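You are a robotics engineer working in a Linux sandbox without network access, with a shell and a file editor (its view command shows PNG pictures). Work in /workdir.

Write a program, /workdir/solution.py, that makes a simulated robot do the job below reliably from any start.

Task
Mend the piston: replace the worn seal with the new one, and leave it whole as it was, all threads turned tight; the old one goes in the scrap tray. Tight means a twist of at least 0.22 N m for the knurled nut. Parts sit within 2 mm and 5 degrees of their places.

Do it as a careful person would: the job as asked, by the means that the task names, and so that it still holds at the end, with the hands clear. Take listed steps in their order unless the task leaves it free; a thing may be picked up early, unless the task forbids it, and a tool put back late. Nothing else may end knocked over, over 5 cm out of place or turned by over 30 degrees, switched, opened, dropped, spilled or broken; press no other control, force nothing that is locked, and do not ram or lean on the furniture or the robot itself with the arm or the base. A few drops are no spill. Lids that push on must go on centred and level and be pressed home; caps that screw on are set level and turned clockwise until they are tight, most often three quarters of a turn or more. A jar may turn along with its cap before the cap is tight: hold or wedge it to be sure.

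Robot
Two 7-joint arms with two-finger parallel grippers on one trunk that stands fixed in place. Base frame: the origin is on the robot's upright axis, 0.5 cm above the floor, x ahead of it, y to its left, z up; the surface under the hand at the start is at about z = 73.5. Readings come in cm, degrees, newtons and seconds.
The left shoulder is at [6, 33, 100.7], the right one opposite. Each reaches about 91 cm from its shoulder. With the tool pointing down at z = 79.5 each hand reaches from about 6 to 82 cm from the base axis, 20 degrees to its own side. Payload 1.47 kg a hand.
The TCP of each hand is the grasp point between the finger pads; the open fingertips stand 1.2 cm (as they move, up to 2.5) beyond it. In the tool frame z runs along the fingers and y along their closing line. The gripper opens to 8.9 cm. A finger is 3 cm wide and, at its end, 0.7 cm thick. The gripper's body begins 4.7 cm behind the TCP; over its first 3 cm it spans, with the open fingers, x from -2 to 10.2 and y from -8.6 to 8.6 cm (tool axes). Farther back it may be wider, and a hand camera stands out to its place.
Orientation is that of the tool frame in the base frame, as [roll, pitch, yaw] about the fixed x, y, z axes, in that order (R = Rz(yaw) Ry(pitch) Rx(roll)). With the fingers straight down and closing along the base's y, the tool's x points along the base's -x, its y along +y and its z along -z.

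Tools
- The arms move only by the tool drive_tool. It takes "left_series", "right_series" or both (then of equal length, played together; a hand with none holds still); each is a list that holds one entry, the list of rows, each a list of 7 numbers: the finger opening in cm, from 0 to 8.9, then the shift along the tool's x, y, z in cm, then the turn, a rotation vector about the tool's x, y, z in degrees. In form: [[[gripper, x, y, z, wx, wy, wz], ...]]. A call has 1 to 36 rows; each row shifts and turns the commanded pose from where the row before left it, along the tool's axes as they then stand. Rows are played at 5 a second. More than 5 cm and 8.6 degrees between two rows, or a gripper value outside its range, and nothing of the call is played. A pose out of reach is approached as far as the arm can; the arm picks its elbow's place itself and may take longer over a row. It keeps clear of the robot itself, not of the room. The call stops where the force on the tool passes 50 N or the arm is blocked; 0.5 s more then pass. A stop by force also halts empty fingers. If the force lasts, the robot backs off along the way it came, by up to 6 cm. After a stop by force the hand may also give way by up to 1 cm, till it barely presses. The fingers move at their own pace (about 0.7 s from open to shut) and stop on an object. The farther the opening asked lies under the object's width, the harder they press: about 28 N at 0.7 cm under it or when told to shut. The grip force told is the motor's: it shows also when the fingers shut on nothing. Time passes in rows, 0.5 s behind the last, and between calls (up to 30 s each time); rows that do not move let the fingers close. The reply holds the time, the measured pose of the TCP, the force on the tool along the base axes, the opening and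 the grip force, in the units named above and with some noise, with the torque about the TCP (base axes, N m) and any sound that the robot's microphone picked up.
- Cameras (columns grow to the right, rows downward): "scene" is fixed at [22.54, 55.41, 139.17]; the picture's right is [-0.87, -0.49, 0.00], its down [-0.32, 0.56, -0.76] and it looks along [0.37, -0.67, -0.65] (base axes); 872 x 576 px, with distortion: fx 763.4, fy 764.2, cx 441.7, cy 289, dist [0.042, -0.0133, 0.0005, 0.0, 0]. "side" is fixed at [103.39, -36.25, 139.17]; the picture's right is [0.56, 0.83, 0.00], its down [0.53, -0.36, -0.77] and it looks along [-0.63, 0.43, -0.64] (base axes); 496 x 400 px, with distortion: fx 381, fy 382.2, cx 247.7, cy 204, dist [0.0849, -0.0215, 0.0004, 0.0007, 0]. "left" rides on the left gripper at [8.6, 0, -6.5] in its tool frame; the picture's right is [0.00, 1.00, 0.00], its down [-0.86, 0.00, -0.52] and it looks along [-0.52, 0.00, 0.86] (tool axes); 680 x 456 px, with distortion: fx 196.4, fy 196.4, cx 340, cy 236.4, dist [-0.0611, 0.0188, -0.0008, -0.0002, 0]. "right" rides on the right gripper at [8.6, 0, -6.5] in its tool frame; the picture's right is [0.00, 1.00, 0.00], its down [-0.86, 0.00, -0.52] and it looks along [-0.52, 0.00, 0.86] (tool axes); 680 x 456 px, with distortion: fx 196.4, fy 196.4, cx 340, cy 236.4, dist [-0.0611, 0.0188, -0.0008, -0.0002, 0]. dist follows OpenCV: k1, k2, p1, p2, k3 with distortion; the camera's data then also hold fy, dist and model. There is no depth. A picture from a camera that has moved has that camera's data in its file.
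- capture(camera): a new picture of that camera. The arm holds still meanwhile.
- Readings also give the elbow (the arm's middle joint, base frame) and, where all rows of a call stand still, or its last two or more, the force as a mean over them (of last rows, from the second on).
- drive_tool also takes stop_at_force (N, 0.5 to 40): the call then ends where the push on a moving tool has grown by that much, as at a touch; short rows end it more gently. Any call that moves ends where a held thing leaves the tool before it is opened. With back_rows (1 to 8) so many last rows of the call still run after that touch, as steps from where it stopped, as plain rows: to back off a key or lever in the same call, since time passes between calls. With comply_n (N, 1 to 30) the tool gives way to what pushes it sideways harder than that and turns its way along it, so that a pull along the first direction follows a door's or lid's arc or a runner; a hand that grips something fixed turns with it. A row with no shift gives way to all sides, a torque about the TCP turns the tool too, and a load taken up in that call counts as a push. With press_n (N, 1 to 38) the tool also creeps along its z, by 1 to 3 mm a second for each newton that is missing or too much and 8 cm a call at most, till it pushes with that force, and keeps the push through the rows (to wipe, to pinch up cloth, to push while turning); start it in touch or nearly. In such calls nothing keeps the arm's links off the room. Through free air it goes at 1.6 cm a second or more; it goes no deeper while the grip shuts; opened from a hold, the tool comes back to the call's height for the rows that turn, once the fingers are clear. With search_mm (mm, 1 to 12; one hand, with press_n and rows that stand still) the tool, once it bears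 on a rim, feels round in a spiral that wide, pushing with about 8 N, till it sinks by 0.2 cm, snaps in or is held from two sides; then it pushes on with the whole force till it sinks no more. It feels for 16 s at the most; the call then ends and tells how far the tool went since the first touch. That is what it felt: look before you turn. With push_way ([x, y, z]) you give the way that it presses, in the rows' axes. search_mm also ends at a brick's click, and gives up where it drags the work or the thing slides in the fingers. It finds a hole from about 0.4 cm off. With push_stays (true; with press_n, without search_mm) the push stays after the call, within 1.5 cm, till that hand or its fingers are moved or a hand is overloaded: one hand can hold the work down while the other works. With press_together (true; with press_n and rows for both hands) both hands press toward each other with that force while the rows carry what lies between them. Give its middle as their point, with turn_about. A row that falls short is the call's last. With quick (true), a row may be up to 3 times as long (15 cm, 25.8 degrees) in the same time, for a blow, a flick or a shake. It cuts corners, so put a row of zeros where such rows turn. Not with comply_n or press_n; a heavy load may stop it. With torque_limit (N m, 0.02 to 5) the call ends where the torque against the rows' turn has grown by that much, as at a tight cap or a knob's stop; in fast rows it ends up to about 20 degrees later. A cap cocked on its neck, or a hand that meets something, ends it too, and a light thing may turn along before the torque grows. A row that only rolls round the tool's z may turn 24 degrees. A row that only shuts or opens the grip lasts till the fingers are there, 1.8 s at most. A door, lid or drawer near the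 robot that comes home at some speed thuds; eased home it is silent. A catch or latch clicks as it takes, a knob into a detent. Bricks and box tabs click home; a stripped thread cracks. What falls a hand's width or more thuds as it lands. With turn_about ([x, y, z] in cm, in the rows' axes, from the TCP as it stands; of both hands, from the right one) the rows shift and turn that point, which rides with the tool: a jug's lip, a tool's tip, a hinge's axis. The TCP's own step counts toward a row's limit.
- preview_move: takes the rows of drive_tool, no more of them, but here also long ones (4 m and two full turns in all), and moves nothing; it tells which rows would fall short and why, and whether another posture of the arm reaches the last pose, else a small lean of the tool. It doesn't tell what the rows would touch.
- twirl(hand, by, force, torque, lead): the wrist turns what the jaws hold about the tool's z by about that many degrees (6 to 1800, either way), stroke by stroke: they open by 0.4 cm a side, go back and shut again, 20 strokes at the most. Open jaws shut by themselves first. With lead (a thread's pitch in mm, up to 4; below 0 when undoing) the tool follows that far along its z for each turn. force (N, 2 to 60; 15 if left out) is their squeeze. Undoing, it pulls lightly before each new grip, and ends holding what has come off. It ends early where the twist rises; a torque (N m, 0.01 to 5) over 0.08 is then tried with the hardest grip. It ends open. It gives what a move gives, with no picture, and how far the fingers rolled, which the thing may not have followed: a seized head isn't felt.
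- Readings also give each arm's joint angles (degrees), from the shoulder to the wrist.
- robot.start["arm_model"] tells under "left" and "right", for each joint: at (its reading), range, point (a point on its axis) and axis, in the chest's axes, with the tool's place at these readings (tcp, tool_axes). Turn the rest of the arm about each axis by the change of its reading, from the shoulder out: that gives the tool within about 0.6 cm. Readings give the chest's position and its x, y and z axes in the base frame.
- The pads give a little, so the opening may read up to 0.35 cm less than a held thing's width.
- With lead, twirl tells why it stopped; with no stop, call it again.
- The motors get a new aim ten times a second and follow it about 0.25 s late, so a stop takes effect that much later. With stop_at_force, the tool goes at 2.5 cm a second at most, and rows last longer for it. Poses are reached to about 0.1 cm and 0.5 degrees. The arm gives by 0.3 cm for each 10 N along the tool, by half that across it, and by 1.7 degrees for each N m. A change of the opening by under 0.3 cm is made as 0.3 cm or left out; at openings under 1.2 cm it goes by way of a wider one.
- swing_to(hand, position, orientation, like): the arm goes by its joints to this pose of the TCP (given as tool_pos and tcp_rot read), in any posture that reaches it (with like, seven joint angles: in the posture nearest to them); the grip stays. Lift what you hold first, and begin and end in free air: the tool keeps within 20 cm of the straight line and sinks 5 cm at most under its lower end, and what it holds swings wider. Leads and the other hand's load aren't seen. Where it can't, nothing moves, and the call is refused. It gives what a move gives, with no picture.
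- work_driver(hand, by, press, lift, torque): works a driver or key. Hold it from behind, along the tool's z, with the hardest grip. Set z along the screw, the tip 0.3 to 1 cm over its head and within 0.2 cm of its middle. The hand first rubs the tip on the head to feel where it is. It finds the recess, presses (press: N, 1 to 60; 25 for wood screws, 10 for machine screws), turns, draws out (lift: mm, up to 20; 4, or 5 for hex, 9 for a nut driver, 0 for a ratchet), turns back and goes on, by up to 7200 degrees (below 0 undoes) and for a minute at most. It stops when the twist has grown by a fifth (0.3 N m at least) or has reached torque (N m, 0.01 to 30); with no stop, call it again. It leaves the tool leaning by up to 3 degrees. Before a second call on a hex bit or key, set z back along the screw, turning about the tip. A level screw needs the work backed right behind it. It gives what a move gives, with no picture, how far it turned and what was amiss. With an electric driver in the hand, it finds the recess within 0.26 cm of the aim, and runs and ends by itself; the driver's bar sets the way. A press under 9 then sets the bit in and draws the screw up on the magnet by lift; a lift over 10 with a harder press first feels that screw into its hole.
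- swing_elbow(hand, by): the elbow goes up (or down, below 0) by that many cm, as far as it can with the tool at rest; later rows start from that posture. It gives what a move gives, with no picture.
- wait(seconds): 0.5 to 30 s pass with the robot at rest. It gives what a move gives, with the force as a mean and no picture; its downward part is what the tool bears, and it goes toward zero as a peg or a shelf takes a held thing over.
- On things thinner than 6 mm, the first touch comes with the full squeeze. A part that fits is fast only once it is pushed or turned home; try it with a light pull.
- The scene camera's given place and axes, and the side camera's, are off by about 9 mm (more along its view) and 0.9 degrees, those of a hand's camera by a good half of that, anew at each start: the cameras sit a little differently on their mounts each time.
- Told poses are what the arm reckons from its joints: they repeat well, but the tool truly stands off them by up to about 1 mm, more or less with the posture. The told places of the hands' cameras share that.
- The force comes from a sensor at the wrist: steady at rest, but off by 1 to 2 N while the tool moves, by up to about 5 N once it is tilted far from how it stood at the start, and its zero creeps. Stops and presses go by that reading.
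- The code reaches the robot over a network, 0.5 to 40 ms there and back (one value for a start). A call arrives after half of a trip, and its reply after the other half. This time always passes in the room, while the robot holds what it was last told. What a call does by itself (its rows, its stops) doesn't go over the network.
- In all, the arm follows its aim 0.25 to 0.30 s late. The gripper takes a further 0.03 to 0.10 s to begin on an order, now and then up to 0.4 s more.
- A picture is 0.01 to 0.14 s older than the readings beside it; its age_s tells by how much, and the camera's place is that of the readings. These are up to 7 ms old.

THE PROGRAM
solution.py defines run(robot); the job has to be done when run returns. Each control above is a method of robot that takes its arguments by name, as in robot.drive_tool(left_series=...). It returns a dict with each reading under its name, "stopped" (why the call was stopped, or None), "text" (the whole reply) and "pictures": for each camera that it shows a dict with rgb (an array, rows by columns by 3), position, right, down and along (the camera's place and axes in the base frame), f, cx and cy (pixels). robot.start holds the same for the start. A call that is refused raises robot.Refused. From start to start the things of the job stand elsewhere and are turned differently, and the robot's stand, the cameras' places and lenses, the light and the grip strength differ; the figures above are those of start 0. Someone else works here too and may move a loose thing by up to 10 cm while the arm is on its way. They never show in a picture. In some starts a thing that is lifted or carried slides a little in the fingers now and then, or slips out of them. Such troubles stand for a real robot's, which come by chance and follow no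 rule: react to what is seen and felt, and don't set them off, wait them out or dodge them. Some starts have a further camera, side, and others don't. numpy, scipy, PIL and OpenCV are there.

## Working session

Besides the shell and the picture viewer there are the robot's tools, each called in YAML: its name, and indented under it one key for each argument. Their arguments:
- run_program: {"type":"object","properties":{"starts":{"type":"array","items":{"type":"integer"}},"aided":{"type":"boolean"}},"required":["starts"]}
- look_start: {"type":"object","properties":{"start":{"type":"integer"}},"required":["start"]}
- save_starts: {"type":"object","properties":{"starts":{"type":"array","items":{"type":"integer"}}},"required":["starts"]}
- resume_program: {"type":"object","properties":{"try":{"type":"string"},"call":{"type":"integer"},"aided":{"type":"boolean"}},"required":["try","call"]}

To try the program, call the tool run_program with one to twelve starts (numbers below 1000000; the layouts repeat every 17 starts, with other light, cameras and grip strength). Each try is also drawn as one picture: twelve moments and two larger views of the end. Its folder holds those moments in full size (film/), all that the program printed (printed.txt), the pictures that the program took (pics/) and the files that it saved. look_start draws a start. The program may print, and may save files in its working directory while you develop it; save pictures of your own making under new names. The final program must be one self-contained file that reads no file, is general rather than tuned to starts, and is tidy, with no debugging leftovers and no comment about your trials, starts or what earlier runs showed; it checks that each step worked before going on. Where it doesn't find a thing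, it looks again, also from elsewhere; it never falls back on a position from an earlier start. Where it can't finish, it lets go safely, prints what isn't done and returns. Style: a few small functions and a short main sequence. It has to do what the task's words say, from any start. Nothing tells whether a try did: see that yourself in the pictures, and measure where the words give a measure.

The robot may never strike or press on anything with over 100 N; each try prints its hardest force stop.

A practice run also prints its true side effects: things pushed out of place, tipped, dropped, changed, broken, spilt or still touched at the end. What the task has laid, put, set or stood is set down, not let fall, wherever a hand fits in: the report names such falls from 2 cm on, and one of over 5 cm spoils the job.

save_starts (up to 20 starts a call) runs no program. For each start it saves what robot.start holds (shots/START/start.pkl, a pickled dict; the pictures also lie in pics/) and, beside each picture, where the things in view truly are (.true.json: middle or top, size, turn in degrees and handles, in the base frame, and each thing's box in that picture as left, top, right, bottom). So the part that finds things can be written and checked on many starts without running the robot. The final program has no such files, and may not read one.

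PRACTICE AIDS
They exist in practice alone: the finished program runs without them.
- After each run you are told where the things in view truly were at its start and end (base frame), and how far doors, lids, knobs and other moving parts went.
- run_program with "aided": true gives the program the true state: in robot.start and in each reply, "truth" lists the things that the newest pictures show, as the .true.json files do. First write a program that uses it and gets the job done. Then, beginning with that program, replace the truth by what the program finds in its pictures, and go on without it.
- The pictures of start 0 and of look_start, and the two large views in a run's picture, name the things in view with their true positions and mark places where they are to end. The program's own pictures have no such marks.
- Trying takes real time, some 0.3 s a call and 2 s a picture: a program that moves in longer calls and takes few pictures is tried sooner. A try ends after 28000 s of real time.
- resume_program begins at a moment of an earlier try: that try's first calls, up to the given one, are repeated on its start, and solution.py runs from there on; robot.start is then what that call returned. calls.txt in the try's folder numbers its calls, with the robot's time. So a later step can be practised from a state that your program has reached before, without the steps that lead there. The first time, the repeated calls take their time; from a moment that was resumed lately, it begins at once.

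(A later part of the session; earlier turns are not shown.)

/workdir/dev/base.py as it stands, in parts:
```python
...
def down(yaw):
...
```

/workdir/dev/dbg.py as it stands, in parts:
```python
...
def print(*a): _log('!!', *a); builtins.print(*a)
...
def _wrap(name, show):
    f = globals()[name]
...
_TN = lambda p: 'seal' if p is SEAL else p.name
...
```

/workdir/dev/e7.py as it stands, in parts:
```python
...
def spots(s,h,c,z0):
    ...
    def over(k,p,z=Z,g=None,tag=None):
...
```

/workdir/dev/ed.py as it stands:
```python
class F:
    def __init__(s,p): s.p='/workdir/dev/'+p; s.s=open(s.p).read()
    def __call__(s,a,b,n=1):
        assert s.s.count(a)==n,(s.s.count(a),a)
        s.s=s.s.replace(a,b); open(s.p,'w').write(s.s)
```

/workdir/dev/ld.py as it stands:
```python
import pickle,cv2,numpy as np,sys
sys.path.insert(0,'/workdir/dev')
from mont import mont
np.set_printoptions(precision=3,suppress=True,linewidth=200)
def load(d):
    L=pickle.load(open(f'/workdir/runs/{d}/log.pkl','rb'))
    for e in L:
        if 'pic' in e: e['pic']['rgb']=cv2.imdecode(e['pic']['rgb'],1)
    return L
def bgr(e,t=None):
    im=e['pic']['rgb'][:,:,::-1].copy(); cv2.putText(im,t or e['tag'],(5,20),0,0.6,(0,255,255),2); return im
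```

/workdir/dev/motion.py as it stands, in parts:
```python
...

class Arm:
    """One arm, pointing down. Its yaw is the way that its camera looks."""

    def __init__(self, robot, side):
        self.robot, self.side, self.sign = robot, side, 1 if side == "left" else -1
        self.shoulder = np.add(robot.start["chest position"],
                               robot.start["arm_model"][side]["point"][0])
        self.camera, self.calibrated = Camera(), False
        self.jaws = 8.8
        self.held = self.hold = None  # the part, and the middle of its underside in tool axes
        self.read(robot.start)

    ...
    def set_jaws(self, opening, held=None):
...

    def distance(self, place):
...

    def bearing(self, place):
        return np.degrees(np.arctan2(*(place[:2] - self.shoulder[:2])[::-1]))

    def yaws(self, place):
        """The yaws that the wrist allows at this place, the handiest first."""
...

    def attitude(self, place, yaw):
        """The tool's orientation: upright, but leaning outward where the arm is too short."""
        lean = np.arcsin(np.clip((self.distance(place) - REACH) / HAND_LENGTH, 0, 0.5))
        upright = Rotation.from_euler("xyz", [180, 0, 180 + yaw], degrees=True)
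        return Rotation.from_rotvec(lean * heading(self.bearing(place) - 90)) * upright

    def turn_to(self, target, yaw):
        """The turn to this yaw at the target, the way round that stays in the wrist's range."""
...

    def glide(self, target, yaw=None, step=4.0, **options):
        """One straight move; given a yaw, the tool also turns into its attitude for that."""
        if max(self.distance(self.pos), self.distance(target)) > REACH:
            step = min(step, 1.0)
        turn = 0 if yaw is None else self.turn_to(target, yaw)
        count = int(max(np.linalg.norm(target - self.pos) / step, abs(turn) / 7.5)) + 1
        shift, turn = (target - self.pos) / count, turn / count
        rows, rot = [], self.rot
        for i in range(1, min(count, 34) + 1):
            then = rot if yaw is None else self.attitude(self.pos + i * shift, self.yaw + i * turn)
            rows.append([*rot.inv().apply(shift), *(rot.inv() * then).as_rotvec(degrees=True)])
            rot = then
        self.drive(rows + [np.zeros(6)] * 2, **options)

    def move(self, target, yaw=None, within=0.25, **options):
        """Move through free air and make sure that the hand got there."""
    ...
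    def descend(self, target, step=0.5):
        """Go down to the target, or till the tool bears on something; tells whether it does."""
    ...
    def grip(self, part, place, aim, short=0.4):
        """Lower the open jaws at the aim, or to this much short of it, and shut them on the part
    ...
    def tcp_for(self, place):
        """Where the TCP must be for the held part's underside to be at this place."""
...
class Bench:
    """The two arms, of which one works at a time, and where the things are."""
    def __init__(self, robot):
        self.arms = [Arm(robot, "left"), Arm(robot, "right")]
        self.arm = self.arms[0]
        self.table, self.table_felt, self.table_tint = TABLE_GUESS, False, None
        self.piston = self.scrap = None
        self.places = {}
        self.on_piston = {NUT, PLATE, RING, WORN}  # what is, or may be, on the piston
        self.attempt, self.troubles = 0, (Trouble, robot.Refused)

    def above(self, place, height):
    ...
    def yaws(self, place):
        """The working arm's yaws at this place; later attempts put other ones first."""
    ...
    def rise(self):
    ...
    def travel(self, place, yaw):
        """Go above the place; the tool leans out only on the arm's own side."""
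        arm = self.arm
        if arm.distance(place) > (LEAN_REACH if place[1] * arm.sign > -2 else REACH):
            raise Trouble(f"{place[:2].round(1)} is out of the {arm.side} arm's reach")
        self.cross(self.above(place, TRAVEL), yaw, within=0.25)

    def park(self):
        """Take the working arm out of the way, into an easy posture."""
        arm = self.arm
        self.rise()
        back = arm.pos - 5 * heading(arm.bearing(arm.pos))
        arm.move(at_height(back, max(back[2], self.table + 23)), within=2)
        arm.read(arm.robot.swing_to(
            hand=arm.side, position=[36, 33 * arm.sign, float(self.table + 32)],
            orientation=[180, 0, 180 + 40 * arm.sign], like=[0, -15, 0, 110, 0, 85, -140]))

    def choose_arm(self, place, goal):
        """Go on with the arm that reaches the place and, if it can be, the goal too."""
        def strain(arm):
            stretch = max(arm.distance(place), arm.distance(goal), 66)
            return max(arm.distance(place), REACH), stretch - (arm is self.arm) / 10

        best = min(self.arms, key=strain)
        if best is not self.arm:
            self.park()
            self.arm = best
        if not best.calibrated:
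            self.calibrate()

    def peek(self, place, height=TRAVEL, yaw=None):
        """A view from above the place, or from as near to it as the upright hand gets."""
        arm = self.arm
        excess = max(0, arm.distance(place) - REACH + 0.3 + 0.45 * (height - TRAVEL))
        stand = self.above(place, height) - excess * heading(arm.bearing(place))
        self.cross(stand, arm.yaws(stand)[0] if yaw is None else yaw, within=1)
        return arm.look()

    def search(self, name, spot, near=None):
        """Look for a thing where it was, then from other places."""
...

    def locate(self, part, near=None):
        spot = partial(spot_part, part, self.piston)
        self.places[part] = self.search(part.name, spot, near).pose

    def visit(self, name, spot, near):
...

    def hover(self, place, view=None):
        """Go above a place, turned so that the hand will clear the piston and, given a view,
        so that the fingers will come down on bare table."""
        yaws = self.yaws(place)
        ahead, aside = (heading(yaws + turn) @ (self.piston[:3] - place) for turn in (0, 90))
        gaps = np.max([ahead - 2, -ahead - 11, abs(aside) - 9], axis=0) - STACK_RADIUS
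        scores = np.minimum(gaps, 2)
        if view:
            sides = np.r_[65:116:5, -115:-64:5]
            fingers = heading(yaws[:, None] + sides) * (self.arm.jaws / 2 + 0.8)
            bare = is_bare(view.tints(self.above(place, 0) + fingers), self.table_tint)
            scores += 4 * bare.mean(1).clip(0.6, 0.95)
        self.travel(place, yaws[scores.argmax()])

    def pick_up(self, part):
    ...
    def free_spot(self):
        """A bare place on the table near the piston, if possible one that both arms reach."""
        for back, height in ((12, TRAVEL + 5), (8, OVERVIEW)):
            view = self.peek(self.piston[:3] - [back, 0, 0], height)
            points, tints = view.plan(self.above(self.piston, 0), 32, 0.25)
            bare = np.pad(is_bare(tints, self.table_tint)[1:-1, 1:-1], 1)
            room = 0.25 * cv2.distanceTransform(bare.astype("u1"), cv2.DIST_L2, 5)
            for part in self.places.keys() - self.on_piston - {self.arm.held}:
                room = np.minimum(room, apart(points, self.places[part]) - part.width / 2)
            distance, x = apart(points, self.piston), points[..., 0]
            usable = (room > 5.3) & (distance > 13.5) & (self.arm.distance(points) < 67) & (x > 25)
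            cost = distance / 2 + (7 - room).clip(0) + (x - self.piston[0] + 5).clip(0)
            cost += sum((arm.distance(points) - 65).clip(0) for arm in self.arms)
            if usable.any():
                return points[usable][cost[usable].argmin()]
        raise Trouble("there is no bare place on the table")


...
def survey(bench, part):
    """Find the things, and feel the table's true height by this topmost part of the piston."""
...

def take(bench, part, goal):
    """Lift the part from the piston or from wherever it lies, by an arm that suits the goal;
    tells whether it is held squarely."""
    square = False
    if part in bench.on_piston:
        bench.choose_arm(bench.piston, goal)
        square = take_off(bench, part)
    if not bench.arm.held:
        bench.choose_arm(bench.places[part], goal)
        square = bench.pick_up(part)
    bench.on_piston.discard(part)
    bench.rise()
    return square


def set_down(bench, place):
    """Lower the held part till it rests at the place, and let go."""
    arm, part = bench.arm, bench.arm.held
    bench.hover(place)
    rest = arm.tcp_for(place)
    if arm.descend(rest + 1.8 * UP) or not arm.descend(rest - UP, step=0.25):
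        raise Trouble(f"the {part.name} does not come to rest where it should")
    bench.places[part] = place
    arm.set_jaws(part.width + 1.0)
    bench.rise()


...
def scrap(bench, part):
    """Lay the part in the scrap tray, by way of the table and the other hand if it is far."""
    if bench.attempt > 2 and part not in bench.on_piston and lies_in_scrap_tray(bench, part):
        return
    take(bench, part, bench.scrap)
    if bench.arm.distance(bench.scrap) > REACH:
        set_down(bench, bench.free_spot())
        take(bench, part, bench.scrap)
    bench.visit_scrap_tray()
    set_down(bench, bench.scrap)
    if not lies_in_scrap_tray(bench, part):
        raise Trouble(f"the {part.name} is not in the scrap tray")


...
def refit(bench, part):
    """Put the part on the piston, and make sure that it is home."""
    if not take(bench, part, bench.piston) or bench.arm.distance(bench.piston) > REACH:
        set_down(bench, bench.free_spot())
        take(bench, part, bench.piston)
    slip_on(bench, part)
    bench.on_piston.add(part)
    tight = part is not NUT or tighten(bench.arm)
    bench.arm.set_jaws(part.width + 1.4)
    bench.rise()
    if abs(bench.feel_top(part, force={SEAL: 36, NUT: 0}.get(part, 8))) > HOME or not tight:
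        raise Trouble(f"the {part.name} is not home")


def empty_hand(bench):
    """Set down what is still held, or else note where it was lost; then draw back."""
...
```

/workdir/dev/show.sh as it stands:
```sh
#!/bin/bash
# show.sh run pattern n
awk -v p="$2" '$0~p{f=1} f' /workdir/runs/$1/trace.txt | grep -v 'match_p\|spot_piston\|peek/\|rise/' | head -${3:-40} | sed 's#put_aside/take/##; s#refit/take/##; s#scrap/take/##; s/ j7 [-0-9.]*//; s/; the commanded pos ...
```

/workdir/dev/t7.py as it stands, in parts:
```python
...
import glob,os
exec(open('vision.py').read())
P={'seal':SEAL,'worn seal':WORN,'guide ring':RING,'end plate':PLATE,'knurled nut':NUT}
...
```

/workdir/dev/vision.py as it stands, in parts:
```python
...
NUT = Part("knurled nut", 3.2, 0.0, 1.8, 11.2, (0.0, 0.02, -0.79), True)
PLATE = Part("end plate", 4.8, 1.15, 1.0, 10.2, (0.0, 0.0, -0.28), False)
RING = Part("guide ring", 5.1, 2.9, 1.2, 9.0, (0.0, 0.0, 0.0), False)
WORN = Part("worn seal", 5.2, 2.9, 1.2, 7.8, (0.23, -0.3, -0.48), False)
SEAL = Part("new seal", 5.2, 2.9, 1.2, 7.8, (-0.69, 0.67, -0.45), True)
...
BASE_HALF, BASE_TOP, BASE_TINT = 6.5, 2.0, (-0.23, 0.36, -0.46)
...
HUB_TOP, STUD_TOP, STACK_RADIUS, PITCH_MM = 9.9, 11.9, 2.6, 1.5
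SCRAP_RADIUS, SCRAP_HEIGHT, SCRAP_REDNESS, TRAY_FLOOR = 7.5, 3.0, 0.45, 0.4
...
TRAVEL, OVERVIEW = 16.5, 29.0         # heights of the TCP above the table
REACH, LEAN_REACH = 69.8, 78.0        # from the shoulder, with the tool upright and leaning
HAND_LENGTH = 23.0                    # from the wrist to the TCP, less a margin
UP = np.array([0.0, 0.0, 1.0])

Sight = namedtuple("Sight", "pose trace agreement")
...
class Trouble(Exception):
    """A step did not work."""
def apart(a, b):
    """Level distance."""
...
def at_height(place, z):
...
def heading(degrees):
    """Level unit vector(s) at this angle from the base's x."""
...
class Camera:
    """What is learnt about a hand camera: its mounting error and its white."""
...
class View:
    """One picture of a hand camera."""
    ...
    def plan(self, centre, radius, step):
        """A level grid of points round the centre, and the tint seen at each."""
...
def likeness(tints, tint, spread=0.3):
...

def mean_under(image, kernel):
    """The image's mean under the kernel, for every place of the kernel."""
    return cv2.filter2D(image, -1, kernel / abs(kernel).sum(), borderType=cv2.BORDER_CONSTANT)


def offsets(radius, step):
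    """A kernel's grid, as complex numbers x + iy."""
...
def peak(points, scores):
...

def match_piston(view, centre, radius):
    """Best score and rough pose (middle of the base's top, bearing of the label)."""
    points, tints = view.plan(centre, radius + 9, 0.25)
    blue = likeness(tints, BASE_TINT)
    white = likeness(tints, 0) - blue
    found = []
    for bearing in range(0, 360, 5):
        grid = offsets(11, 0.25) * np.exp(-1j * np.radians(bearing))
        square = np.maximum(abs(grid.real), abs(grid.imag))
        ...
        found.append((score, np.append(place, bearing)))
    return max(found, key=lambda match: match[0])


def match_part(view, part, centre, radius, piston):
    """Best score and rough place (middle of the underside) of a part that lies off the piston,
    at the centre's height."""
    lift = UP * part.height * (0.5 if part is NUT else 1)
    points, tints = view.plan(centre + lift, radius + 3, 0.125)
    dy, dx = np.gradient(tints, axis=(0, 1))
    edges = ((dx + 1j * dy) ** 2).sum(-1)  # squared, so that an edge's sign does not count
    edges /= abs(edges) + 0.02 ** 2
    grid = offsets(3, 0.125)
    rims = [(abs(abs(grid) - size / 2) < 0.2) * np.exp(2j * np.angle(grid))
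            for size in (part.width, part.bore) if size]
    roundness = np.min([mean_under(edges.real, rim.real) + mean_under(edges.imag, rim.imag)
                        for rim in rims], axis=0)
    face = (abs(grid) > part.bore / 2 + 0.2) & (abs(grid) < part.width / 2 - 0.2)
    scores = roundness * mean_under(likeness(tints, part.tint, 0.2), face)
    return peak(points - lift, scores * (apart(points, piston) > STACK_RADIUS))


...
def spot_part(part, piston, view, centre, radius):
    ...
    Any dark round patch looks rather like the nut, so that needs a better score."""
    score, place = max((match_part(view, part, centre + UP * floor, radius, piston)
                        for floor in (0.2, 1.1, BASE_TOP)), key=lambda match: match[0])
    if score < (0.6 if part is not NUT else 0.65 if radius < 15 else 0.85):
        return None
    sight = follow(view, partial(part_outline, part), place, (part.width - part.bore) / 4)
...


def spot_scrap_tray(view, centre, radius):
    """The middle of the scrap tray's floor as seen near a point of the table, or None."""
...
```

View /workdir/tmp/a.png

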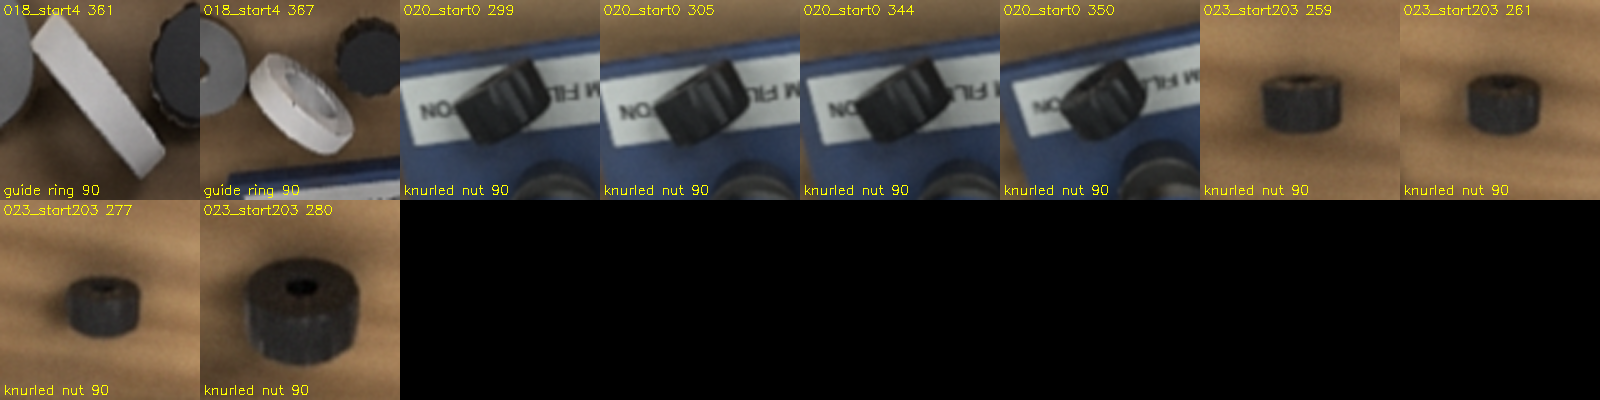

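```bash
cd /workdir/dev && python - <<'EOF'
from ed import F
v=F('vision.py')
v('''HAND_LENGTH = 23.0                    # from the wrist to the TCP, less a margin
''','''HAND_LENGTH = 23.0                    # from the wrist to the TCP, less a margin
PARK, CLEARANCE = (36, 33, 32), 18.0  # where the idle left hand waits; the other keeps this far
''')
v('''def match_part(view, part, centre, radius, piston):
    """Best score and rough place (middle of the underside) of a part that lies off the piston,
    at the centre's height."""
    lift = UP * part.height * (0.5 if part is NUT else 1)
    points, tints = view.plan(centre + lift, radius + 3, 0.125)
    dy, dx = np.gradient(tints, axis=(0, 1))
    edges = ((dx + 1j * dy) ** 2).sum(-1)  # squared, so that an edge's sign does not count
    edges /= abs(edges) + 0.02 ** 2
    grid = offsets(3, 0.125)
    rims = [(abs(abs(grid) - size / 2) < 0.2) * np.exp(2j * np.angle(grid))
            for size in (part.width, part.bore) if size]
    roundness = np.min([mean_under(edges.real, rim.real) + mean_under(edges.imag, rim.imag)
                        for rim in rims], axis=0)
    face = (abs(grid) > part.bore / 2 + 0.2) & (abs(grid) < part.width / 2 - 0.2)
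    scores = roundness * mean_under(likeness(tints, part.tint, 0.2), face)
    return peak(points - lift, scores * (apart(points, piston) > STACK_RADIUS))
''','''def match_shape(points, tints, tint, rims, face, piston):
    """Best score and point, off the piston, for edges along all the rims round a tinted face."""
    edges = edge_field(tints).sum(-1)
    edges /= abs(edges) + 0.02 ** 2
    fit = np.min([mean_under(edges, rim) for rim in rims], axis=0)
    scores = fit * mean_under(likeness(tints, tint, 0.2), face)
    return peak(points, scores * (apart(points, piston) > STACK_RADIUS))


def match_flat(view, part, centre, radius, piston):
    """Best score and rough place (middle of the underside) of a part that lies flat, at the
    centre's height."""
    lift = UP * part.height * (0.5 if part is NUT else 1)
    points, tints = view.plan(centre + lift, radius + 3, 0.125)
    grid = offsets(3, 0.125)
    rims = [(abs(abs(grid) - size / 2) < 0.2) * np.exp(2j * np.angle(grid))
            for size in (part.width, part.bore) if size]
    face = (abs(grid) > part.bore / 2 + 0.2) & (abs(grid) < part.width / 2 - 0.2)
    return match_shape(points - lift, tints, part.tint, rims, face, piston)


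def match_on_edge(view, part, centre, piston, step):
    """Best score and pose (middle, bearing of the axis) of a part that stands on its edge
    close to a point of the table."""
    middle = floor_at(centre, piston) + UP * part.width / 2
    points, tints = view.plan(middle, 6, 0.125)
    x, y, z = view.picture["position"] - middle
    rises = np.linspace(-0.5, 0.5, 21)[:, None, None] * part.width
    rays = offsets(4, 0.125) + rises * (x + 1j * y) / z
    found = []
    for bearing in range(0, 180, step):
        turn = np.exp(-1j * np.radians(bearing))
        along, across = abs((rays * turn).real), np.hypot((rays * turn).imag, rises)
        hidden = ((along < part.height / 2) & (across < part.width / 2)).any(0)
        rim = edge_field(cv2.GaussianBlur(hidden * 1.0, (0, 0), 1))
        faces = (rim * turn ** 2).real > 0
        score, place = match_shape(points, tints, part.tint, [rim * faces, rim * ~faces],
                                   hidden, piston)
        found.append((score, np.append(place, bearing)))
    return best(found)
''')
v('''def mean_under(image, kernel):
    """The image's mean under the kernel, for every place of the kernel."""
    return cv2.filter2D(image, -1, kernel / abs(kernel).sum(), borderType=cv2.BORDER_CONSTANT)
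''','''def edge_field(image):
    """The gradient as a complex number, squared so that an edge's sign does not count."""
    dy, dx = np.gradient(image, axis=(0, 1))
    return (dx + 1j * dy) ** 2


def mean_under(image, kernel):
    """The image's mean under the kernel (if complex, along it), for every place of the kernel."""
    kernel = kernel / abs(kernel).sum()
    return sum(cv2.filter2D(share(image), -1, share(kernel), borderType=cv2.BORDER_CONSTANT)
               for share in (np.real, np.imag) if share(kernel).any())
''')
v('''def match_piston(view''','''def best(matches):
    return max(matches, key=lambda match: match[0])


def floor_at(point, piston):
    """Where a thing rests over this point of the table: on the base, or else about on a tray."""
    on_base = abs(heading(piston[3] + np.array([0, 90])) @ (point - piston[:3])).max() < BASE_HALF
    return point + UP * (BASE_TOP if on_base else TRAY_FLOOR / 2)


def match_piston(view''')
v("    return max(found, key=lambda match: match[0])\n","    return best(found)\n")
v('''    score, place = max((match_part(view, part, centre + UP * floor, radius, piston)
                        for floor in (0.2, 1.1, BASE_TOP)), key=lambda match: match[0])
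    if score < (0.6 if part is not NUT else 0.65 if radius < 15 else 0.85):
''','''    score, place = best(match_flat(view, part, centre + UP * floor, radius, piston)
                        for floor in (0.2, 1.1, BASE_TOP))
    if score < (0.38 if part is not NUT else 0.42 if radius < 15 else 0.54):
''')
v('''def spot_scrap_tray(''','''def spot_on_edge(part, piston, view, centre, radius):
    """The part as seen standing on its edge near a point of the table, or None."""
    _, pose = best(match_on_edge(view, part, centre + [shift.real, shift.imag, 0], piston, 20)
                   for shift in offsets(radius, 6).flat)
    score, pose = match_on_edge(view, part, at_height(pose, centre[2]), piston, 4)
    return Sight(pose, None, score) if score > 0.5 else None


def shows_hole(view, top):
    """Whether the nut's upper face has a dark hole in it, that is, the nut is upside down."""
    points, tints = view.plan(top, 1, 0.1)
    shades = tints[apart(points, top) < 1, 2]
    return np.median(shades) - np.percentile(shades, 5) > 0.25


def spot_scrap_tray(''')

m=F('motion.py')
m('''        self.camera, self.calibrated = Camera(), False
''','''        self.parking = np.multiply(PARK, [1, self.sign, 1])
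        self.camera, self.calibrated = Camera(), False
''')
m('''    def bearing(self, place):''','''    def stretch(self, place):
        """The distance, but counted as beyond reach close to the other, parked hand."""
        crowding = REACH + CLEARANCE - apart(place, self.parking * [1, -1, 1])
        return np.maximum(self.distance(place), crowding)

    def bearing(self, place):''')
m('''    def attitude(self, place, yaw):
        """The tool's orientation: upright, but leaning outward where the arm is too short."""
        lean = np.arcsin(np.clip((self.distance(place) - REACH) / HAND_LENGTH, 0, 0.5))
        upright = Rotation.from_euler("xyz", [180, 0, 180 + yaw], degrees=True)
        return Rotation.from_rotvec(lean * heading(self.bearing(place) - 90)) * upright
''','''    def attitude(self, place, yaw, tilt):
        """The tool's orientation; a tilt raises the camera's side. Where the arm is too short,
        the tool leans outward."""
        lean = np.arcsin(np.clip((self.distance(place) - REACH) / HAND_LENGTH, 0, 0.5))
        asked = Rotation.from_euler("xyz", [180, -tilt, 180 + yaw], degrees=True)
        return Rotation.from_rotvec(lean * heading(self.bearing(place) - 90)) * asked
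''')
m('''    def glide(self, target, yaw=None, step=4.0, **options):''','''    def glide(self, target, yaw=None, tilt=0, step=4.0, **options):''')
m('''        turn = 0 if yaw is None else self.turn_to(target, yaw)
        count = int(max(np.linalg.norm(target - self.pos) / step, abs(turn) / 7.5)) + 1
        shift, turn = (target - self.pos) / count, turn / count
        rows, rot = [], self.rot
        for i in range(1, min(count, 34) + 1):
            then = rot if yaw is None else self.attitude(self.pos + i * shift, self.yaw + i * turn)
            rows.append([*rot.inv().apply(shift), *(rot.inv() * then).as_rotvec(degrees=True)])
            rot = then
''','''        turn = askew = 0
        if yaw is not None:
            turn = self.turn_to(target, yaw)
            askew = np.linalg.norm(spin(self.rot, self.attitude(self.pos, self.yaw, tilt)))
        count = int(max(np.linalg.norm(target - self.pos) / step, np.hypot(turn, askew) / 7.5)) + 1
        shift, turn = (target - self.pos) / count, turn / count
        rows, rot = [], self.rot
        for i in range(1, min(count, 34) + 1):
            aim = self.attitude(self.pos + i * shift, self.yaw + i * turn, tilt)
            roll = np.zeros(3) if yaw is None else spin(rot, aim, limit=8.5)
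            rows.append([*rot.inv().apply(shift), *roll])
            rot = rot * Rotation.from_rotvec(roll, degrees=True)
''')
m('''class Arm:
''','''def spin(start, end, limit=180):
    """The rotation vector from one orientation toward another, about the axes of the first."""
    vector = (start.inv() * end).as_rotvec(degrees=True)
    return vector / max(1, np.linalg.norm(vector) / limit)


class Arm:
''')
m("        if arm.distance(place) > (LEAN_REACH","        if arm.stretch(place) > (LEAN_REACH")
m('''position=[36, 33 * arm.sign, float(self.table + 32)],''','''position=(arm.parking + UP * self.table).tolist(),''')
m('''            stretch = max(arm.distance(place), arm.distance(goal), 66)
            return max(arm.distance(place), REACH), stretch - (arm is self.arm) / 10

        best = min(self.arms, key=strain)
        if best is not self.arm:
            self.park()
            self.arm = best
        if not best.calibrated:
''','''            here, there = arm.stretch(place), arm.stretch(goal)
            return max(here, REACH), max(there, REACH), max(here, there) - 2 * (arm is self.arm)

        fittest = min(self.arms, key=strain)
        if fittest is not self.arm:
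            self.park()
            self.arm = fittest
        if not fittest.calibrated:
''')
m("excess = max(0, arm.distance(place) - REACH + 0.3 + 0.45 * (height - TRAVEL))",
  "excess = max(0, arm.stretch(place) - REACH + 0.3 + 0.45 * (height - TRAVEL))")
m('''    def hover(self, place, view=None):
        """Go above a place, turned so that the hand will clear the piston and, given a view,
        so that the fingers will come down on bare table."""
''','''    def hover(self, place, view=None, axis=None):
        """Go above a place, turned so that the hand will clear the piston; given a view, so that
        the fingers will come down on bare table; given an axis, so that they close across it."""
''')
m('''        self.travel(place, yaws[scores.argmax()])
''','''        if axis is not None:
            scores -= 60 * abs(np.sin(np.radians(yaws - axis)))
        self.travel(place, yaws[scores.argmax()])

    def inspect(self, part):
        """Find a part, flat or on its edge; gives its place and a view from straight above."""
        try:
            self.locate(part, self.places[part])
        except Trouble:
            self.locate(part, self.places[part], spot_on_edge)
        place = floor_at(self.above(self.places[part], 0), self.piston)
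        self.choose_arm(place, place)
        yaw = self.arm.bearing(place) + 180
        return place, self.peek(place + CAMERA_OFFSET * heading(yaw), TRAVEL, yaw)
''')
m('''    def locate(self, part, near=None):
        spot = partial(spot_part, part, self.piston)
        self.places[part] = self.search(part.name, spot, near).pose
''','''    def locate(self, part, near=None, spot=spot_part):
        self.places[part] = self.search(part.name, partial(spot, part, self.piston), near).pose[:3]
''')
m('''            distance, x = apart(points, self.piston), points[..., 0]
            usable = (room > 5.3) & (distance > 13.5) & (self.arm.distance(points) < 67) & (x > 25)
            cost = distance / 2 + (7 - room).clip(0) + (x - self.piston[0] + 5).clip(0)
            cost += sum((arm.distance(points) - 65).clip(0) for arm in self.arms)
''','''            distance, x = apart(points, self.piston), points[..., 0]
            usable = (room > 5.3) & (distance > 13.5) & (self.arm.stretch(points) < 67) & (x > 25)
            cost = distance / 2 + (7 - room).clip(0) + (x - self.piston[0] + 5).clip(0)
            cost += sum((arm.stretch(points) - 65).clip(0) for arm in self.arms)
            cost += sum(50 * (apart(points, spot) < 4) for spot in self.bad_spots)
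''')
m('''        self.places = {}
''','''        self.places, self.bad_spots = {}, []
''')
m('''def take(bench, part, goal):''','''def quarter_turn(bench, part, place, tilt):
    """Grip the part with this tilt and set it down steeply tilted, so that it tips over."""
    arm = bench.arm
    arm.jaws = part.width + 2.2
    arm.move(arm.pos, arm.yaw, tilt=tilt)
    arm.grip(part, place, place, short=0.7)
    spot = bench.free_spot()
    bench.travel(spot, arm.bearing(spot) + 180)
    arm.move(arm.pos, arm.yaw, tilt=60)
    lower(bench, spot + 0.8 * UP)


def set_upright(bench, part):
    """Turn a part that may have fallen till it lies flat and, if it is the nut, hole down."""
    for _ in range(5):
        place, view = bench.inspect(part)
        standing = spot_on_edge(part, bench.piston, view, bench.above(place, 0), 0)
        if standing:
            middle, axis = standing.pose[:3], standing.pose[3]
            bench.hover(middle, axis=axis)
            quarter_turn(bench, part, middle - UP * part.height / 2, tilt=0)
        elif part is NUT and shows_hole(view, place + UP * part.height):
            bench.hover(place, view)
            quarter_turn(bench, part, place, tilt=-22)
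        else:
            return
    raise Trouble(f"the {part.name} does not come to lie the right way up")


def take(bench, part, goal):''')
m('''    if not bench.arm.held:
        bench.choose_arm(bench.places[part], goal)
''','''    if not bench.arm.held:
        if bench.attempt:
            set_upright(bench, part)
        bench.choose_arm(bench.places[part], goal)
''')
m('''def set_down(bench, place):
    """Lower the held part till it rests at the place, and let go."""
    arm, part = bench.arm, bench.arm.held
    bench.hover(place)
    rest = arm.tcp_for(place)
    if arm.descend(rest + 1.8 * UP) or not arm.descend(rest - UP, step=0.25):
        raise Trouble(f"the {part.name} does not come to rest where it should")
    bench.places[part] = place
    arm.set_jaws(part.width + 1.0)
    bench.rise()
''','''def lower(bench, place):
    """Lower the held part till it rests at the place, and let go."""
    arm, part = bench.arm, bench.arm.held
    rest = arm.tcp_for(place)
    if arm.descend(rest + 1.8 * UP) or not arm.descend(rest - UP, step=0.25):
        raise Trouble(f"the {part.name} does not come to rest where it should")
    bench.places[part] = place
    arm.set_jaws(part.width + 1.0)
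    bench.rise()


def set_down(bench, place):
    bench.hover(place)
    lower(bench, place)
''')
m("    if bench.arm.distance(bench.scrap) > REACH:","    if bench.arm.stretch(bench.scrap) > REACH:")
m("or bench.arm.distance(bench.piston) > REACH:","or bench.arm.stretch(bench.piston) > REACH:")
v('''HAND_LENGTH = 23.0                    # from the wrist to the TCP, less a margin
''','''HAND_LENGTH = 23.0                    # from the wrist to the TCP, less a margin
CAMERA_OFFSET = 8.6                   # from the tool's axis to the hand camera
''')
EOF
grep -n 'bad_spots' motion.py; grep -n 'scrap/take/choose_arm\|scrap/take/take_off/feel_top/visit' ../runs/023_start204/trace.txt | head -3 | cut -c1-120; cat inj2.py
```

```text
183:        self.places, self.bad_spots = {}, []
378:            cost += sum(50 * (apart(points, spot) < 4) for spot in self.bad_spots)
109:85 274.9 scrap/take/choose_arm/park/move r [38.73, 9.18, 97.01] [179.9, -0.2, -177.6] F [0.0, -0.2, 0.2] Tz 0.0 w 6.
110:86 276.8 scrap/take/choose_arm/park r [35.97, -32.97, 106.0] [179.9, 0.2, 139.9] F [0.2, -0.2, 0.8] Tz 0.0 w 6.08 gf
111:87 279.7 scrap/take/choose_arm/calibrate/search/peek/cross/move l [55.77, 4.74, 90.43] [179.9, -0.1, -174.4] F [0.4,


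# ---- recovery test: the harness lets go during the straight lift ----
_cnt = {}; _rise = Bench.rise; _busy = []
def _rs(b):
    a = b.arm
    if not hasattr(_rs, 'rng'): _rs.rng = np.random.default_rng(int(abs(a.robot.start['left_tool_pos'][0] * 1000 + a.robot.start['right_tool_pos'][1] * 100)) + _SEED)
    key = (a.held and a.held.name, _where().split('/')[0])
    if not a.held or not _where().endswith('take') or _cnt.get(key, 0) >= _N.get(key, 0): return _rise(b)
    _cnt[key] = _cnt.get(key, 0) + 1; part, j = a.held, a.jaws
    h = _rs.rng.uniform(1, b.table + TRAVEL - a.pos[2])
    _log('!! INJECT', key, round(h, 1))
    a.glide(a.pos + UP * h, step=0.5)
    a.set_jaws(part.width + 0.8); a.drive(np.zeros((6, 6))); a.look()
    _log('!! fell to', _T[_TN(part)], round(apart(np.array(_T[_TN(part)][0]), b.piston), 1), 'h', round(_T[_TN(part)][0][2] - b.table, 1))
    a.set_jaws(j, held=part)
Bench.rise = _rs
```

```bash
cd /workdir/dev && python - <<'EOF'
from ed import F
m=F('motion.py')
m("self.places, self.bad_spots = {}, []","self.places, self.spots = {}, []")
m('''            cost += sum(50 * (apart(points, spot) < 4) for spot in self.bad_spots)
            if usable.any():
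                return points[usable][cost[usable].argmin()]
''','''            cost += sum(4 * self.attempt * (apart(points, spot) < 4) for spot in self.spots)
            if usable.any():
                self.spots.append(points[usable][cost[usable].argmin()])
                return self.spots[-1]
''')
m('''        """A bare place on the table near the piston, if possible one that both arms reach."""''',
'''        """A bare place on the table near the piston; if possible one that both arms reach and,
        after a trouble, a fresh one."""''')
m('''    arm = bench.arm
    arm.jaws = part.width + 2.2
    arm.move(arm.pos, arm.yaw, tilt=tilt)
''','''    arm = bench.arm
    arm.move(arm.pos, arm.yaw, tilt=tilt)
''')
m('''        standing = spot_on_edge(''','''        bench.arm.jaws = part.width + 2.2
        standing = spot_on_edge(''')
d=F('dbg.py')
d("'spot_part', 'spot_scrap_tray')","'spot_part', 'spot_scrap_tray', 'spot_on_edge')")
d("_wrap('match_part', lambda a, r: (a[1].name, round(float(r[0]), 2)))","_wrap('match_flat', lambda a, r: (a[1].name, round(float(r[0]), 2)))\n_wrap('shows_hole', lambda a, r: r)")
EOF
sed -i "s/grep -v 'match_p/grep -v 'match_/" show.sh
cat > turn1.py <<'EOF'


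# ---- test: turn parts over on purpose, look at them, set them upright ----
def _views(b, part):
    p = b.above(b.places[part], 0); a = b.arm
    for tw, off in ((180, 8.6), (180, 0), (135, 0), (90, 0), (90, 8.6), (50, -6), (35, 8.6)):
        y = a.bearing(p) + a.sign * tw
        b.peek(p + off * heading(y), TRAVEL, y)
    print(part.name, _T[_TN(part)])
def _run(robot):
    b = Bench(robot); survey(b, WORN); b.on_piston = {WORN}
    for p in (NUT, PLATE, RING): b.locate(p)
    for part, tilt, n in ((NUT, -22, 2), (RING, -29, 1), (PLATE, -29, 1), (SEAL, -29, 1)):
        try:
            b.attempt = 0
            place, view = b.inspect(part); b.arm.jaws = part.width + 2.2
            b.hover(place, view); quarter_turn(b, part, place, tilt); _views(b, part)
            if n > 1:
                m = np.array(_T[part.name][0]); b.arm.jaws = part.width + 2.2
                b.hover(m, axis=b.arm.bearing(m)); quarter_turn(b, part, m - UP * part.height / 2, 0); _views(b, part)
            b.attempt = 1
            set_upright(b, part); print('upright?', _T[_TN(part)])
        except b.troubles as t:
            print('Trouble', t); empty_hand(b)
EOF
cat vision.py motion.py dbg.py turn1.py > ../solution.py; python -m py_compile ../solution.py; awk 'length>100' vision.py motion.py
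python - <<'EOF'
import sys,time; sys.path.insert(0,'/workdir/dev')
from ld import *
from vision import *
for d,ns,p in (('023_start203',(53,56,259,261,277,280),NUT),('020_start0',(299,344,350),NUT),('018_start4',(361,367),RING)):
    L=load(d)
    for n in ns:
        e=min(L,key=lambda e:abs(e['n']-n)); c=Camera(); c.mount,c.white=e['cam']; v=View(e['pic'],c)
        t=e['truth']; pis=np.array([*t['filler piston'][0][:2],e['table']+2,t['filler piston'][1]]); ctr=at_height(e['read'][e['h']+'_tool_pos'],e['table'])
        t0=time.time(); s=spot_on_edge(p,pis,v,ctr,12); dt=time.time()-t0
        f=best(match_flat(v,p,ctr+UP*fl,12,pis) for fl in (.2,1.1,2))
        print(d,n,t[p.name],'edge',s and (s.pose,round(s.agreement,2)),'flat',round(f[0],2),f[1],round(dt,1), shows_hole(v,f[1]+UP*1.8))
EOF
```

```text
023_start203 53 ([68.8, 3.9, 86.2], -87.0, 0) edge (array([58.69 ,  6.06 , 76.031, 12.   ]), np.float64(0.58)) flat 0.81 [58.69   6.06  75.331] 2.2 True
023_start203 56 ([68.8, 3.9, 86.2], -87.0, 0) edge (array([58.345,  6.03 , 76.031,  0.   ]), np.float64(0.53)) flat 0.75 [58.72   6.03  75.331] 2.1 True
023_start203 259 ([53.6, -3.8, 75.8], 90.0, 90) edge (array([53.725, -3.785, 76.031,  4.   ]), np.float64(0.58)) flat 0.51 [53.725 -3.91  74.431] 2.0 False
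023_start203 261 ([53.6, -3.8, 75.8], 90.0, 90) edge (array([53.735, -3.825, 76.031,  0.   ]), np.float64(0.59)) flat 0.64 [53.61  -3.825 75.331] 2.0 False
023_start203 277 ([55.7, 3.8, 75.8], 93.0, 90) edge (array([55.685,  3.745, 76.031,  0.   ]), np.float64(0.54)) flat 0.67 [55.81   3.745 75.331] 2.0 False
023_start203 280 ([55.7, 3.8, 75.8], 93.0, 90) edge (array([56.025,  3.79 , 76.031,  4.   ]), np.float64(0.55)) flat 0.51 [55.275  3.79  76.231] 2.0 False
020_start0 299 ([51.1, 2.9, 77.0], -59.0, 90) edge (array([51.225,  2.885, 77.121, 32.   ]), np.float64(0.57)) flat 0.36 [51.725  2.385 73.721] 1.9 False
020_start0 344 ([51.2, 2.5, 77.0], -60.0, 90) edge (array([51.16 ,  2.595, 77.121, 36.   ]), np.float64(0.58)) flat 0.34 [51.785  2.095 73.721] 2.0 False
020_start0 350 ([51.2, 2.5, 77.0], -60.0, 90) edge (array([51.145,  2.615, 77.121, 36.   ]), np.float64(0.62)) flat 0.57 [52.395  2.24  73.721] 2.1 False
018_start4 361 ([52.3, 0.5, 77.1], -130.0, 90) edge (array([ 52.27 ,   0.475,  77.341, 140.   ]), np.float64(0.77)) flat 0.12 [62.145 -8.275 76.591] 2.1 False
018_start4 367 ([52.3, 0.5, 77.1], -130.0, 90) edge (array([ 52.525,   0.53 ,  77.341, 140.   ]), np.float64(0.68)) flat 0.12 [ 42.525 -12.595  76.591] 2.3 False
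```

resume_program:
  try: "023_start204"
  call: 84
  aided: true

```text
start 204: the program ran to its end; ended at 784 s after 212 calls; force stops 0; side effects: none; picture: runs/024_start204/film.png
truly, at the start (base frame, cm): filler piston middle [55.8, 4.9, 79.9], turned -83.0 degrees; seal middle [58.2, -18.9, 75.0], turned -94.0 degrees; guide ring middle [55.8, 4.9, 83.6], turned -83.0 degrees; end plate middle [55.8, 4.9, 84.7], turned -83.0 degrees; knurled nut middle [55.8, 4.9, 86.1], turned -83.0 degrees; worn seal middle [55.8, 4.9, 82.4], turned -83.0 degrees; scrap tray top [54.3, 19.8, 74.4], turned -83.0 degrees; scrap tray middle [54.3, 19.8, 75.5], turned -83.0 degrees; service tray middle [58.2, -18.9, 74.6], turned -94.0 degrees
truly, at the end (base frame, cm): 
knurled nut ([41.2, 5.3, 75.6], 54.0, 90)
knurled nut ([41.7, 5.7, 74.9], 71.0, 180)
Trouble the knurled nut is not in the fingers
Trouble the guide ring is not in the fingers
Trouble the end plate is not in the fingers
new seal ([58.2, -18.9, 75.0], -94.0, 0)
upright? ([58.2, -18.9, 75.0], -94.0, 0)
```

```bash
cd /workdir && awk '/quarter_turn/{f=1} f' runs/024_start204/trace.txt | grep -v 'match_\|spot_piston\|peek/\|rise/' | sed 's/ j7 [-0-9.]*//; s/; the commanded pose.*//; s/Tz [-0-9.]* //; s/quarter_turn/qt/; s/set_upright/su/' | cut -c1-165 | head -120
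```

```text
42 336.3 qt/move l [42.21, 4.63, 90.4] [-179.9, 22.1, -177.8] F [0.6, 0.2, 0.2] w 5.4 gf 0.1 
43 342.6 qt/grip/descend l [41.46, 4.56, 77.29] [-179.9, 22.1, -177.8] F [0.6, 0.0, 0.1] w 5.4 gf 0.0 
44 344.2 qt/grip/set_jaws l [41.46, 4.56, 77.31] [-179.9, 22.1, -177.8] F [0.7, 0.0, 0.6] w 3.4 gf 28.1 
   > grip ('knurled nut', 'hold', array([0.41, 0.  , 3.2 ]), 'err', array([-0.02, -0.05,  0.17]))
      {'knurled nut': ([43.6, 5.0, 92.9], -87.0, 22)}
48 357.0 qt/travel/cross/move l [42.25, 5.11, 90.44] [179.8, 0.3, -37.6] F [0.6, 0.2, -0.3] w 3.4 gf 27.8 
49 359.7 qt/move l [42.26, 5.13, 90.39] [-179.7, -60.0, -37.5] F [0.7, 0.1, 0.0] w 3.4 gf 27.6 
50 365.9 qt/lower/descend l [39.82, 6.97, 77.76] [-179.9, -60.0, -37.4] F [0.5, 0.3, -0.2] w 3.4 gf 28.0 
51 367.6 qt/lower/descend l [39.87, 6.99, 76.85] [-179.9, -60.1, -37.4] F [0.5, 0.5, 1.1] w 3.4 gf 28.0 row 6 (left hand): touch
52 368.5 qt/lower/descend/nudge l [39.86, 6.99, 76.84] [-179.9, -60.4, -37.4] F [-0.3, 1.2, 5.0] w 3.4 gf 27.6 
53 370.2 qt/lower/set_jaws l [39.85, 7.0, 76.84] [-179.9, -60.4, -37.4] F [0.6, 0.2, 0.4] w 4.15 gf 0.2 
      {'knurled nut': ([41.2, 5.3, 75.6], 54.0, 90)}
!! knurled nut ([41.2, 5.3, 75.6], 54.0, 90)
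69 395.9 hover/travel/cross/move l [41.23, 5.35, 90.47] [180.0, 0.0, -38.4] F [0.5, 0.2, 0.0] w 5.35 gf 0.1 
70 397.1 qt/move l [41.23, 5.35, 90.47] [180.0, 0.0, -38.4] F [0.4, 0.2, 0.1] w 5.35 gf 0.1 
71 403.4 qt/grip/descend l [41.22, 5.36, 77.24] [180.0, 0.1, -38.5] F [0.8, 0.2, 0.3] w 5.35 gf 0.2 
72 404.7 qt/grip/set_jaws l [41.23, 5.36, 77.24] [180.0, 0.1, -38.5] F [0.7, 0.2, 0.3] w 3.29 gf 28.1 
   > grip ('knurled nut', 'hold', array([0.03, 0.  , 2.54]), 'err', array([0., 0., 0.]))
      {'knurled nut': ([43.6, 4.9, 93.8], -92.0, 90)}
76 420.9 qt/travel/cross/move l [42.33, 5.16, 90.46] [-179.9, 0.2, -37.8] F [0.4, 0.1, -0.1] w 3.29 gf 27.9 
77 423.7 qt/move l [42.32, 5.22, 90.49] [-179.9, -60.1, -37.5] F [0.5, 0.0, 0.2] w 3.29 gf 27.9 
78 429.8 qt/lower/descend l [40.48, 6.54, 77.67] [180.0, -60.1, -37.3] F [0.2, 0.1, -0.4] w 3.29 gf 28.7 
79 431.8 qt/lower/descend l [40.52, 6.57, 76.48] [180.0, -60.1, -37.4] F [0.4, 0.4, 0.3] w 3.29 gf 28.0 row 7 (left hand): touch
80 432.7 qt/lower/descend/nudge l [40.51, 6.58, 76.47] [180.0, -60.4, -37.4] F [-0.2, 1.0, 4.5] w 3.29 gf 28.0 
81 434.4 qt/lower/set_jaws l [40.5, 6.59, 76.47] [180.0, -60.4, -37.4] F [0.5, 0.2, -0.2] w 4.2 gf 0.1 
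      {'knurled nut': ([41.7, 5.7, 74.9], 71.0, 180)}
!! knurled nut ([41.7, 5.7, 74.9], 71.0, 180)
   > spot_on_edge ('knurled nut', None)
   > shows_hole True
101 469.7 su/hover/travel/cross/move l [41.62, 5.7, 90.43] [179.8, -0.2, -177.5] F [0.5, 0.2, -0.2] w 5.4 gf 0.1 
102 471.2 su/qt/move l [41.65, 5.66, 90.49] [-179.5, 21.8, -177.2] F [0.6, -0.1, -0.1] w 5.4 gf 0.1 
103 477.5 su/qt/grip/descend l [40.61, 5.82, 77.27] [-179.5, 21.8, -177.2] F [0.5, 0.3, -0.2] w 5.4 gf 0.1 
104 478.8 su/qt/grip/set_jaws l [40.6, 5.84, 77.27] [-179.9, 22.1, -177.3] F [0.8, -0.1, -0.2] w 3.36 gf 28.0 
   > grip ('knurled nut', 'hold', array([ 0.26, -0.  ,  3.24]), 'err', array([-0.12, -0.02,  0.17]))
      {'knurled nut': ([43.9, 4.9, 92.8], 69.0, 158)}
108 488.4 su/qt/travel/cross/move l [42.05, 4.74, 94.0] [-180.0, 0.0, -141.0] F [0.7, -0.1, 0.0] w 1.48 gf 0.1 row 6 (left hand): the held thing left the tool
!! Trouble the knurled nut is not in the fingers
109 490.0 empty_hand/set_jaws l [42.05, 4.78, 93.99] [-180.0, 0.0, -141.0] F [0.6, 0.1, 0.0] w 4.6 gf 0.0 
      {'knurled nut': ([38.4, 3.7, 74.9], 92.0, 0)}
114 501.9 hover/travel/cross/move l [41.8, 13.18, 90.52] [179.9, 0.0, -173.9] F [0.4, 0.2, 0.1] w 7.28 gf 0.1 
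115 503.6 qt/move l [41.79, 13.19, 90.47] [-179.9, 29.1, -173.6] F [0.4, 0.2, -0.2] w 7.28 gf 0.0 
116 510.2 qt/grip/descend l [40.64, 13.13, 77.02] [-179.9, 29.1, -173.6] F [0.7, -0.1, -0.1] w 7.28 gf 0.1 
117 512.9 qt/grip/set_jaws l [40.78, 12.92, 77.5] [-179.4, 29.5, -173.5] F [0.8, 0.1, -0.2] w 3.4 gf 0.1 row 3 (left hand): the held thing left the tool
!! Trouble the guide ring is not in the fingers
118 514.4 empty_hand/set_jaws l [40.78, 12.89, 77.53] [-179.4, 29.5, -173.5] F [0.7, 0.0, -0.3] w 6.48 gf 0.2 
      {'guide ring': ([43.4, 13.1, 74.6], -86.0, 0)}
122 523.9 inspect/choose_arm/park/move l [40.58, 0.91, 96.97] [179.9, 0.0, -178.1] F [0.8, 0.2, -0.1] w 6.48 gf 0.1 
123 526.1 inspect/choose_arm/park l [36.0, 32.83, 105.97] [-180.0, -0.1, -140.2] F [0.2, 0.2, -0.2] w 6.48 gf 0.0 
   > fit_mount (array([-0.12, -0.08,  0.18,  0.01,  0.02, -0.02]), np.float64(1.0))
138 552.9 hover/travel/cross/move r [44.36, -2.38, 90.4] [179.9, -0.4, 178.5] F [0.2, -0.1, 0.5] w 6.96 gf 0.0 
139 554.6 qt/move r [44.34, -2.45, 90.49] [179.9, 29.3, 178.5] F [0.1, -1.3, 1.1] w 6.96 gf 0.1 
140 560.9 qt/grip/descend r [43.17, -2.33, 77.11] [180.0, 29.3, 178.5] F [0.0, -1.4, 1.2] w 6.96 gf 0.0 
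141 562.4 qt/grip/set_jaws r [43.16, -2.34, 77.12] [179.9, 29.3, 178.5] F [-0.1, -1.5, 1.4] w 4.6 gf 28.0 
   > grip ('end plate', 'hold', array([ 0.42, -0.  ,  3.14]), 'err', array([ 0.14, -0.02,  0.17]))
      {'end plate': ([43.5, 4.9, 92.6], -82.0, 29)}
145 571.4 qt/travel/cross/move r [43.85, 4.21, 94.96] [-179.9, 0.0, 165.2] F [0.0, 0.3, 0.9] w 3.08 gf 0.0 row 3 (right hand): the held thing left the tool
!! Trouble the end plate is not in the fingers
146 572.7 empty_hand/set_jaws r [43.82, 4.22, 94.98] [-179.9, 0.0, 165.2] F [0.0, 0.0, 0.7] w 6.17 gf 0.0 
151 585.3 hover/travel/cross/move r [58.29, -18.93, 90.43] [180.0, 0.0, 159.8] F [0.5, 0.3, 0.3] w 7.36 gf 0.2 
152 587.0 qt/move r [58.33, -18.93, 90.42] [179.9, 28.8, 159.9] F [0.5, -0.7, 0.7] w 7.36 gf 0.1 
153 593.3 qt/grip/descend r [57.22, -18.52, 76.89] [179.9, 28.9, 159.9] F [-0.2, -1.2, 1.1] w 7.36 gf 0.2 
154 594.8 qt/grip/set_jaws r [57.31, -18.57, 77.22] [179.9, 28.9, 159.9] F [-2.2, -2.2, 7.8] w 4.44 gf 24.9 
   > grip ('new seal', 'hold', array([ 0.31, -0.  ,  2.94]), 'err', array([ 0.09, -0.04, -0.23]))
158 608.4 qt/travel/cross/move r [44.33, -2.37, 90.42] [179.9, 0.2, 38.9] F [0.3, 0.0, 0.4] w 4.44 gf 24.2 
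159 611.6 qt/move r [44.34, -2.34, 90.4] [-179.9, -60.1, 38.7] F [0.9, -1.7, 1.7] w 4.44 gf 24.6 
160 617.8 qt/lower/descend r [42.24, -4.05, 77.9] [179.9, -60.1, 38.9] F [1.2, -1.5, 1.5] w 4.44 gf 23.9 
161 618.7 qt/lower/descend r [42.23, -4.09, 77.82] [179.9, -60.1, 38.9] F [0.6, -1.9, 2.2] w 4.44 gf 24.0 row 2 (right hand): touch
162 619.7 qt/lower/descend/nudge r [42.22, -4.1, 77.81] [-180.0, -60.4, 38.9] F [-0.3, -2.8, 5.9] w 4.44 gf 24.3 
163 621.4 qt/lower/set_jaws r [42.2, -4.1, 77.81] [-180.0, -60.4, 38.9] F [0.9, -1.6, 1.8] w 6.24 gf 0.0 
!! new seal ([58.2, -18.9, 75.0], -94.0, 0)
   > spot_on_edge ('new seal', (array([44.03, -2.73, 76.77, 40.  ]), 0.56))
   > spot_on_edge ('new seal', (array([43.91, -2.73, 76.77, 40.  ]), 0.58))
195 730.4 su/hover/travel/cross/move r [43.89, -2.8, 90.41] [-179.8, 0.1, 38.4] F [0.6, 0.1, 0.5] w 7.44 gf 0.2 
196 731.5 su/qt/move r [43.88, -2.8, 90.41] [-179.8, 0.1, 38.4] F [0.4, 0.2, 0.7] w 7.44 gf 0.0 
197 737.2 su/qt/grip/descend r [43.99, -2.7, 78.68] [-179.8, 0.1, 38.4] F [0.4, -0.1, 0.6] w 7.44 gf 0.1 
198 738.8 su/qt/grip/set_jaws r [43.99, -2.69, 78.78] [-179.8, 0.1, 38.4] F [0.7, 0.2, 2.8] w 4.44 gf 22.9 
   > grip ('new seal', 'hold', array([-0.08, -0.  ,  2.51]), 'err', array([-14.29,  16.17,   1.77]))
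202 754.0 su/qt/travel/cross/move r [40.81, -4.36, 90.5] [180.0, -0.1, 39.7] F [0.5, 0.2, 0.6] w 4.44 gf 23.2 
203 756.5 su/qt/move r [40.77, -4.38, 90.48] [-179.7, -59.8, 39.2] F [1.1, -2.0, 1.6] w 4.44 gf 23.2 
204 762.6 su/qt/lower/descend r [39.12, -5.79, 77.91] [-179.9, -59.8, 39.3] F [1.4, -1.7, 1.8] w 4.44 gf 22.9 
205 764.0 su/qt/lower/descend r [39.11, -5.77, 77.27] [-179.9, -59.8, 39.3] F [0.9, -2.0, 2.6] w 4.44 gf 23.1 row 5 (right hand): touch
206 765.0 su/qt/lower/descend/nudge r [39.1, -5.78, 77.25] [-179.9, -60.1, 39.3] F [-0.1, -2.7, 6.3] w 4.44 gf 22.5 
207 767.1 su/qt/lower/set_jaws r [39.09, -5.79, 77.25] [-179.9, -60.2, 39.3] F [1.2, -1.9, 1.9] w 6.17 gf 0.1 
   > spot_on_edge ('new seal', None)
!! upright? ([58.2, -18.9, 75.0], -94.0, 0)
```

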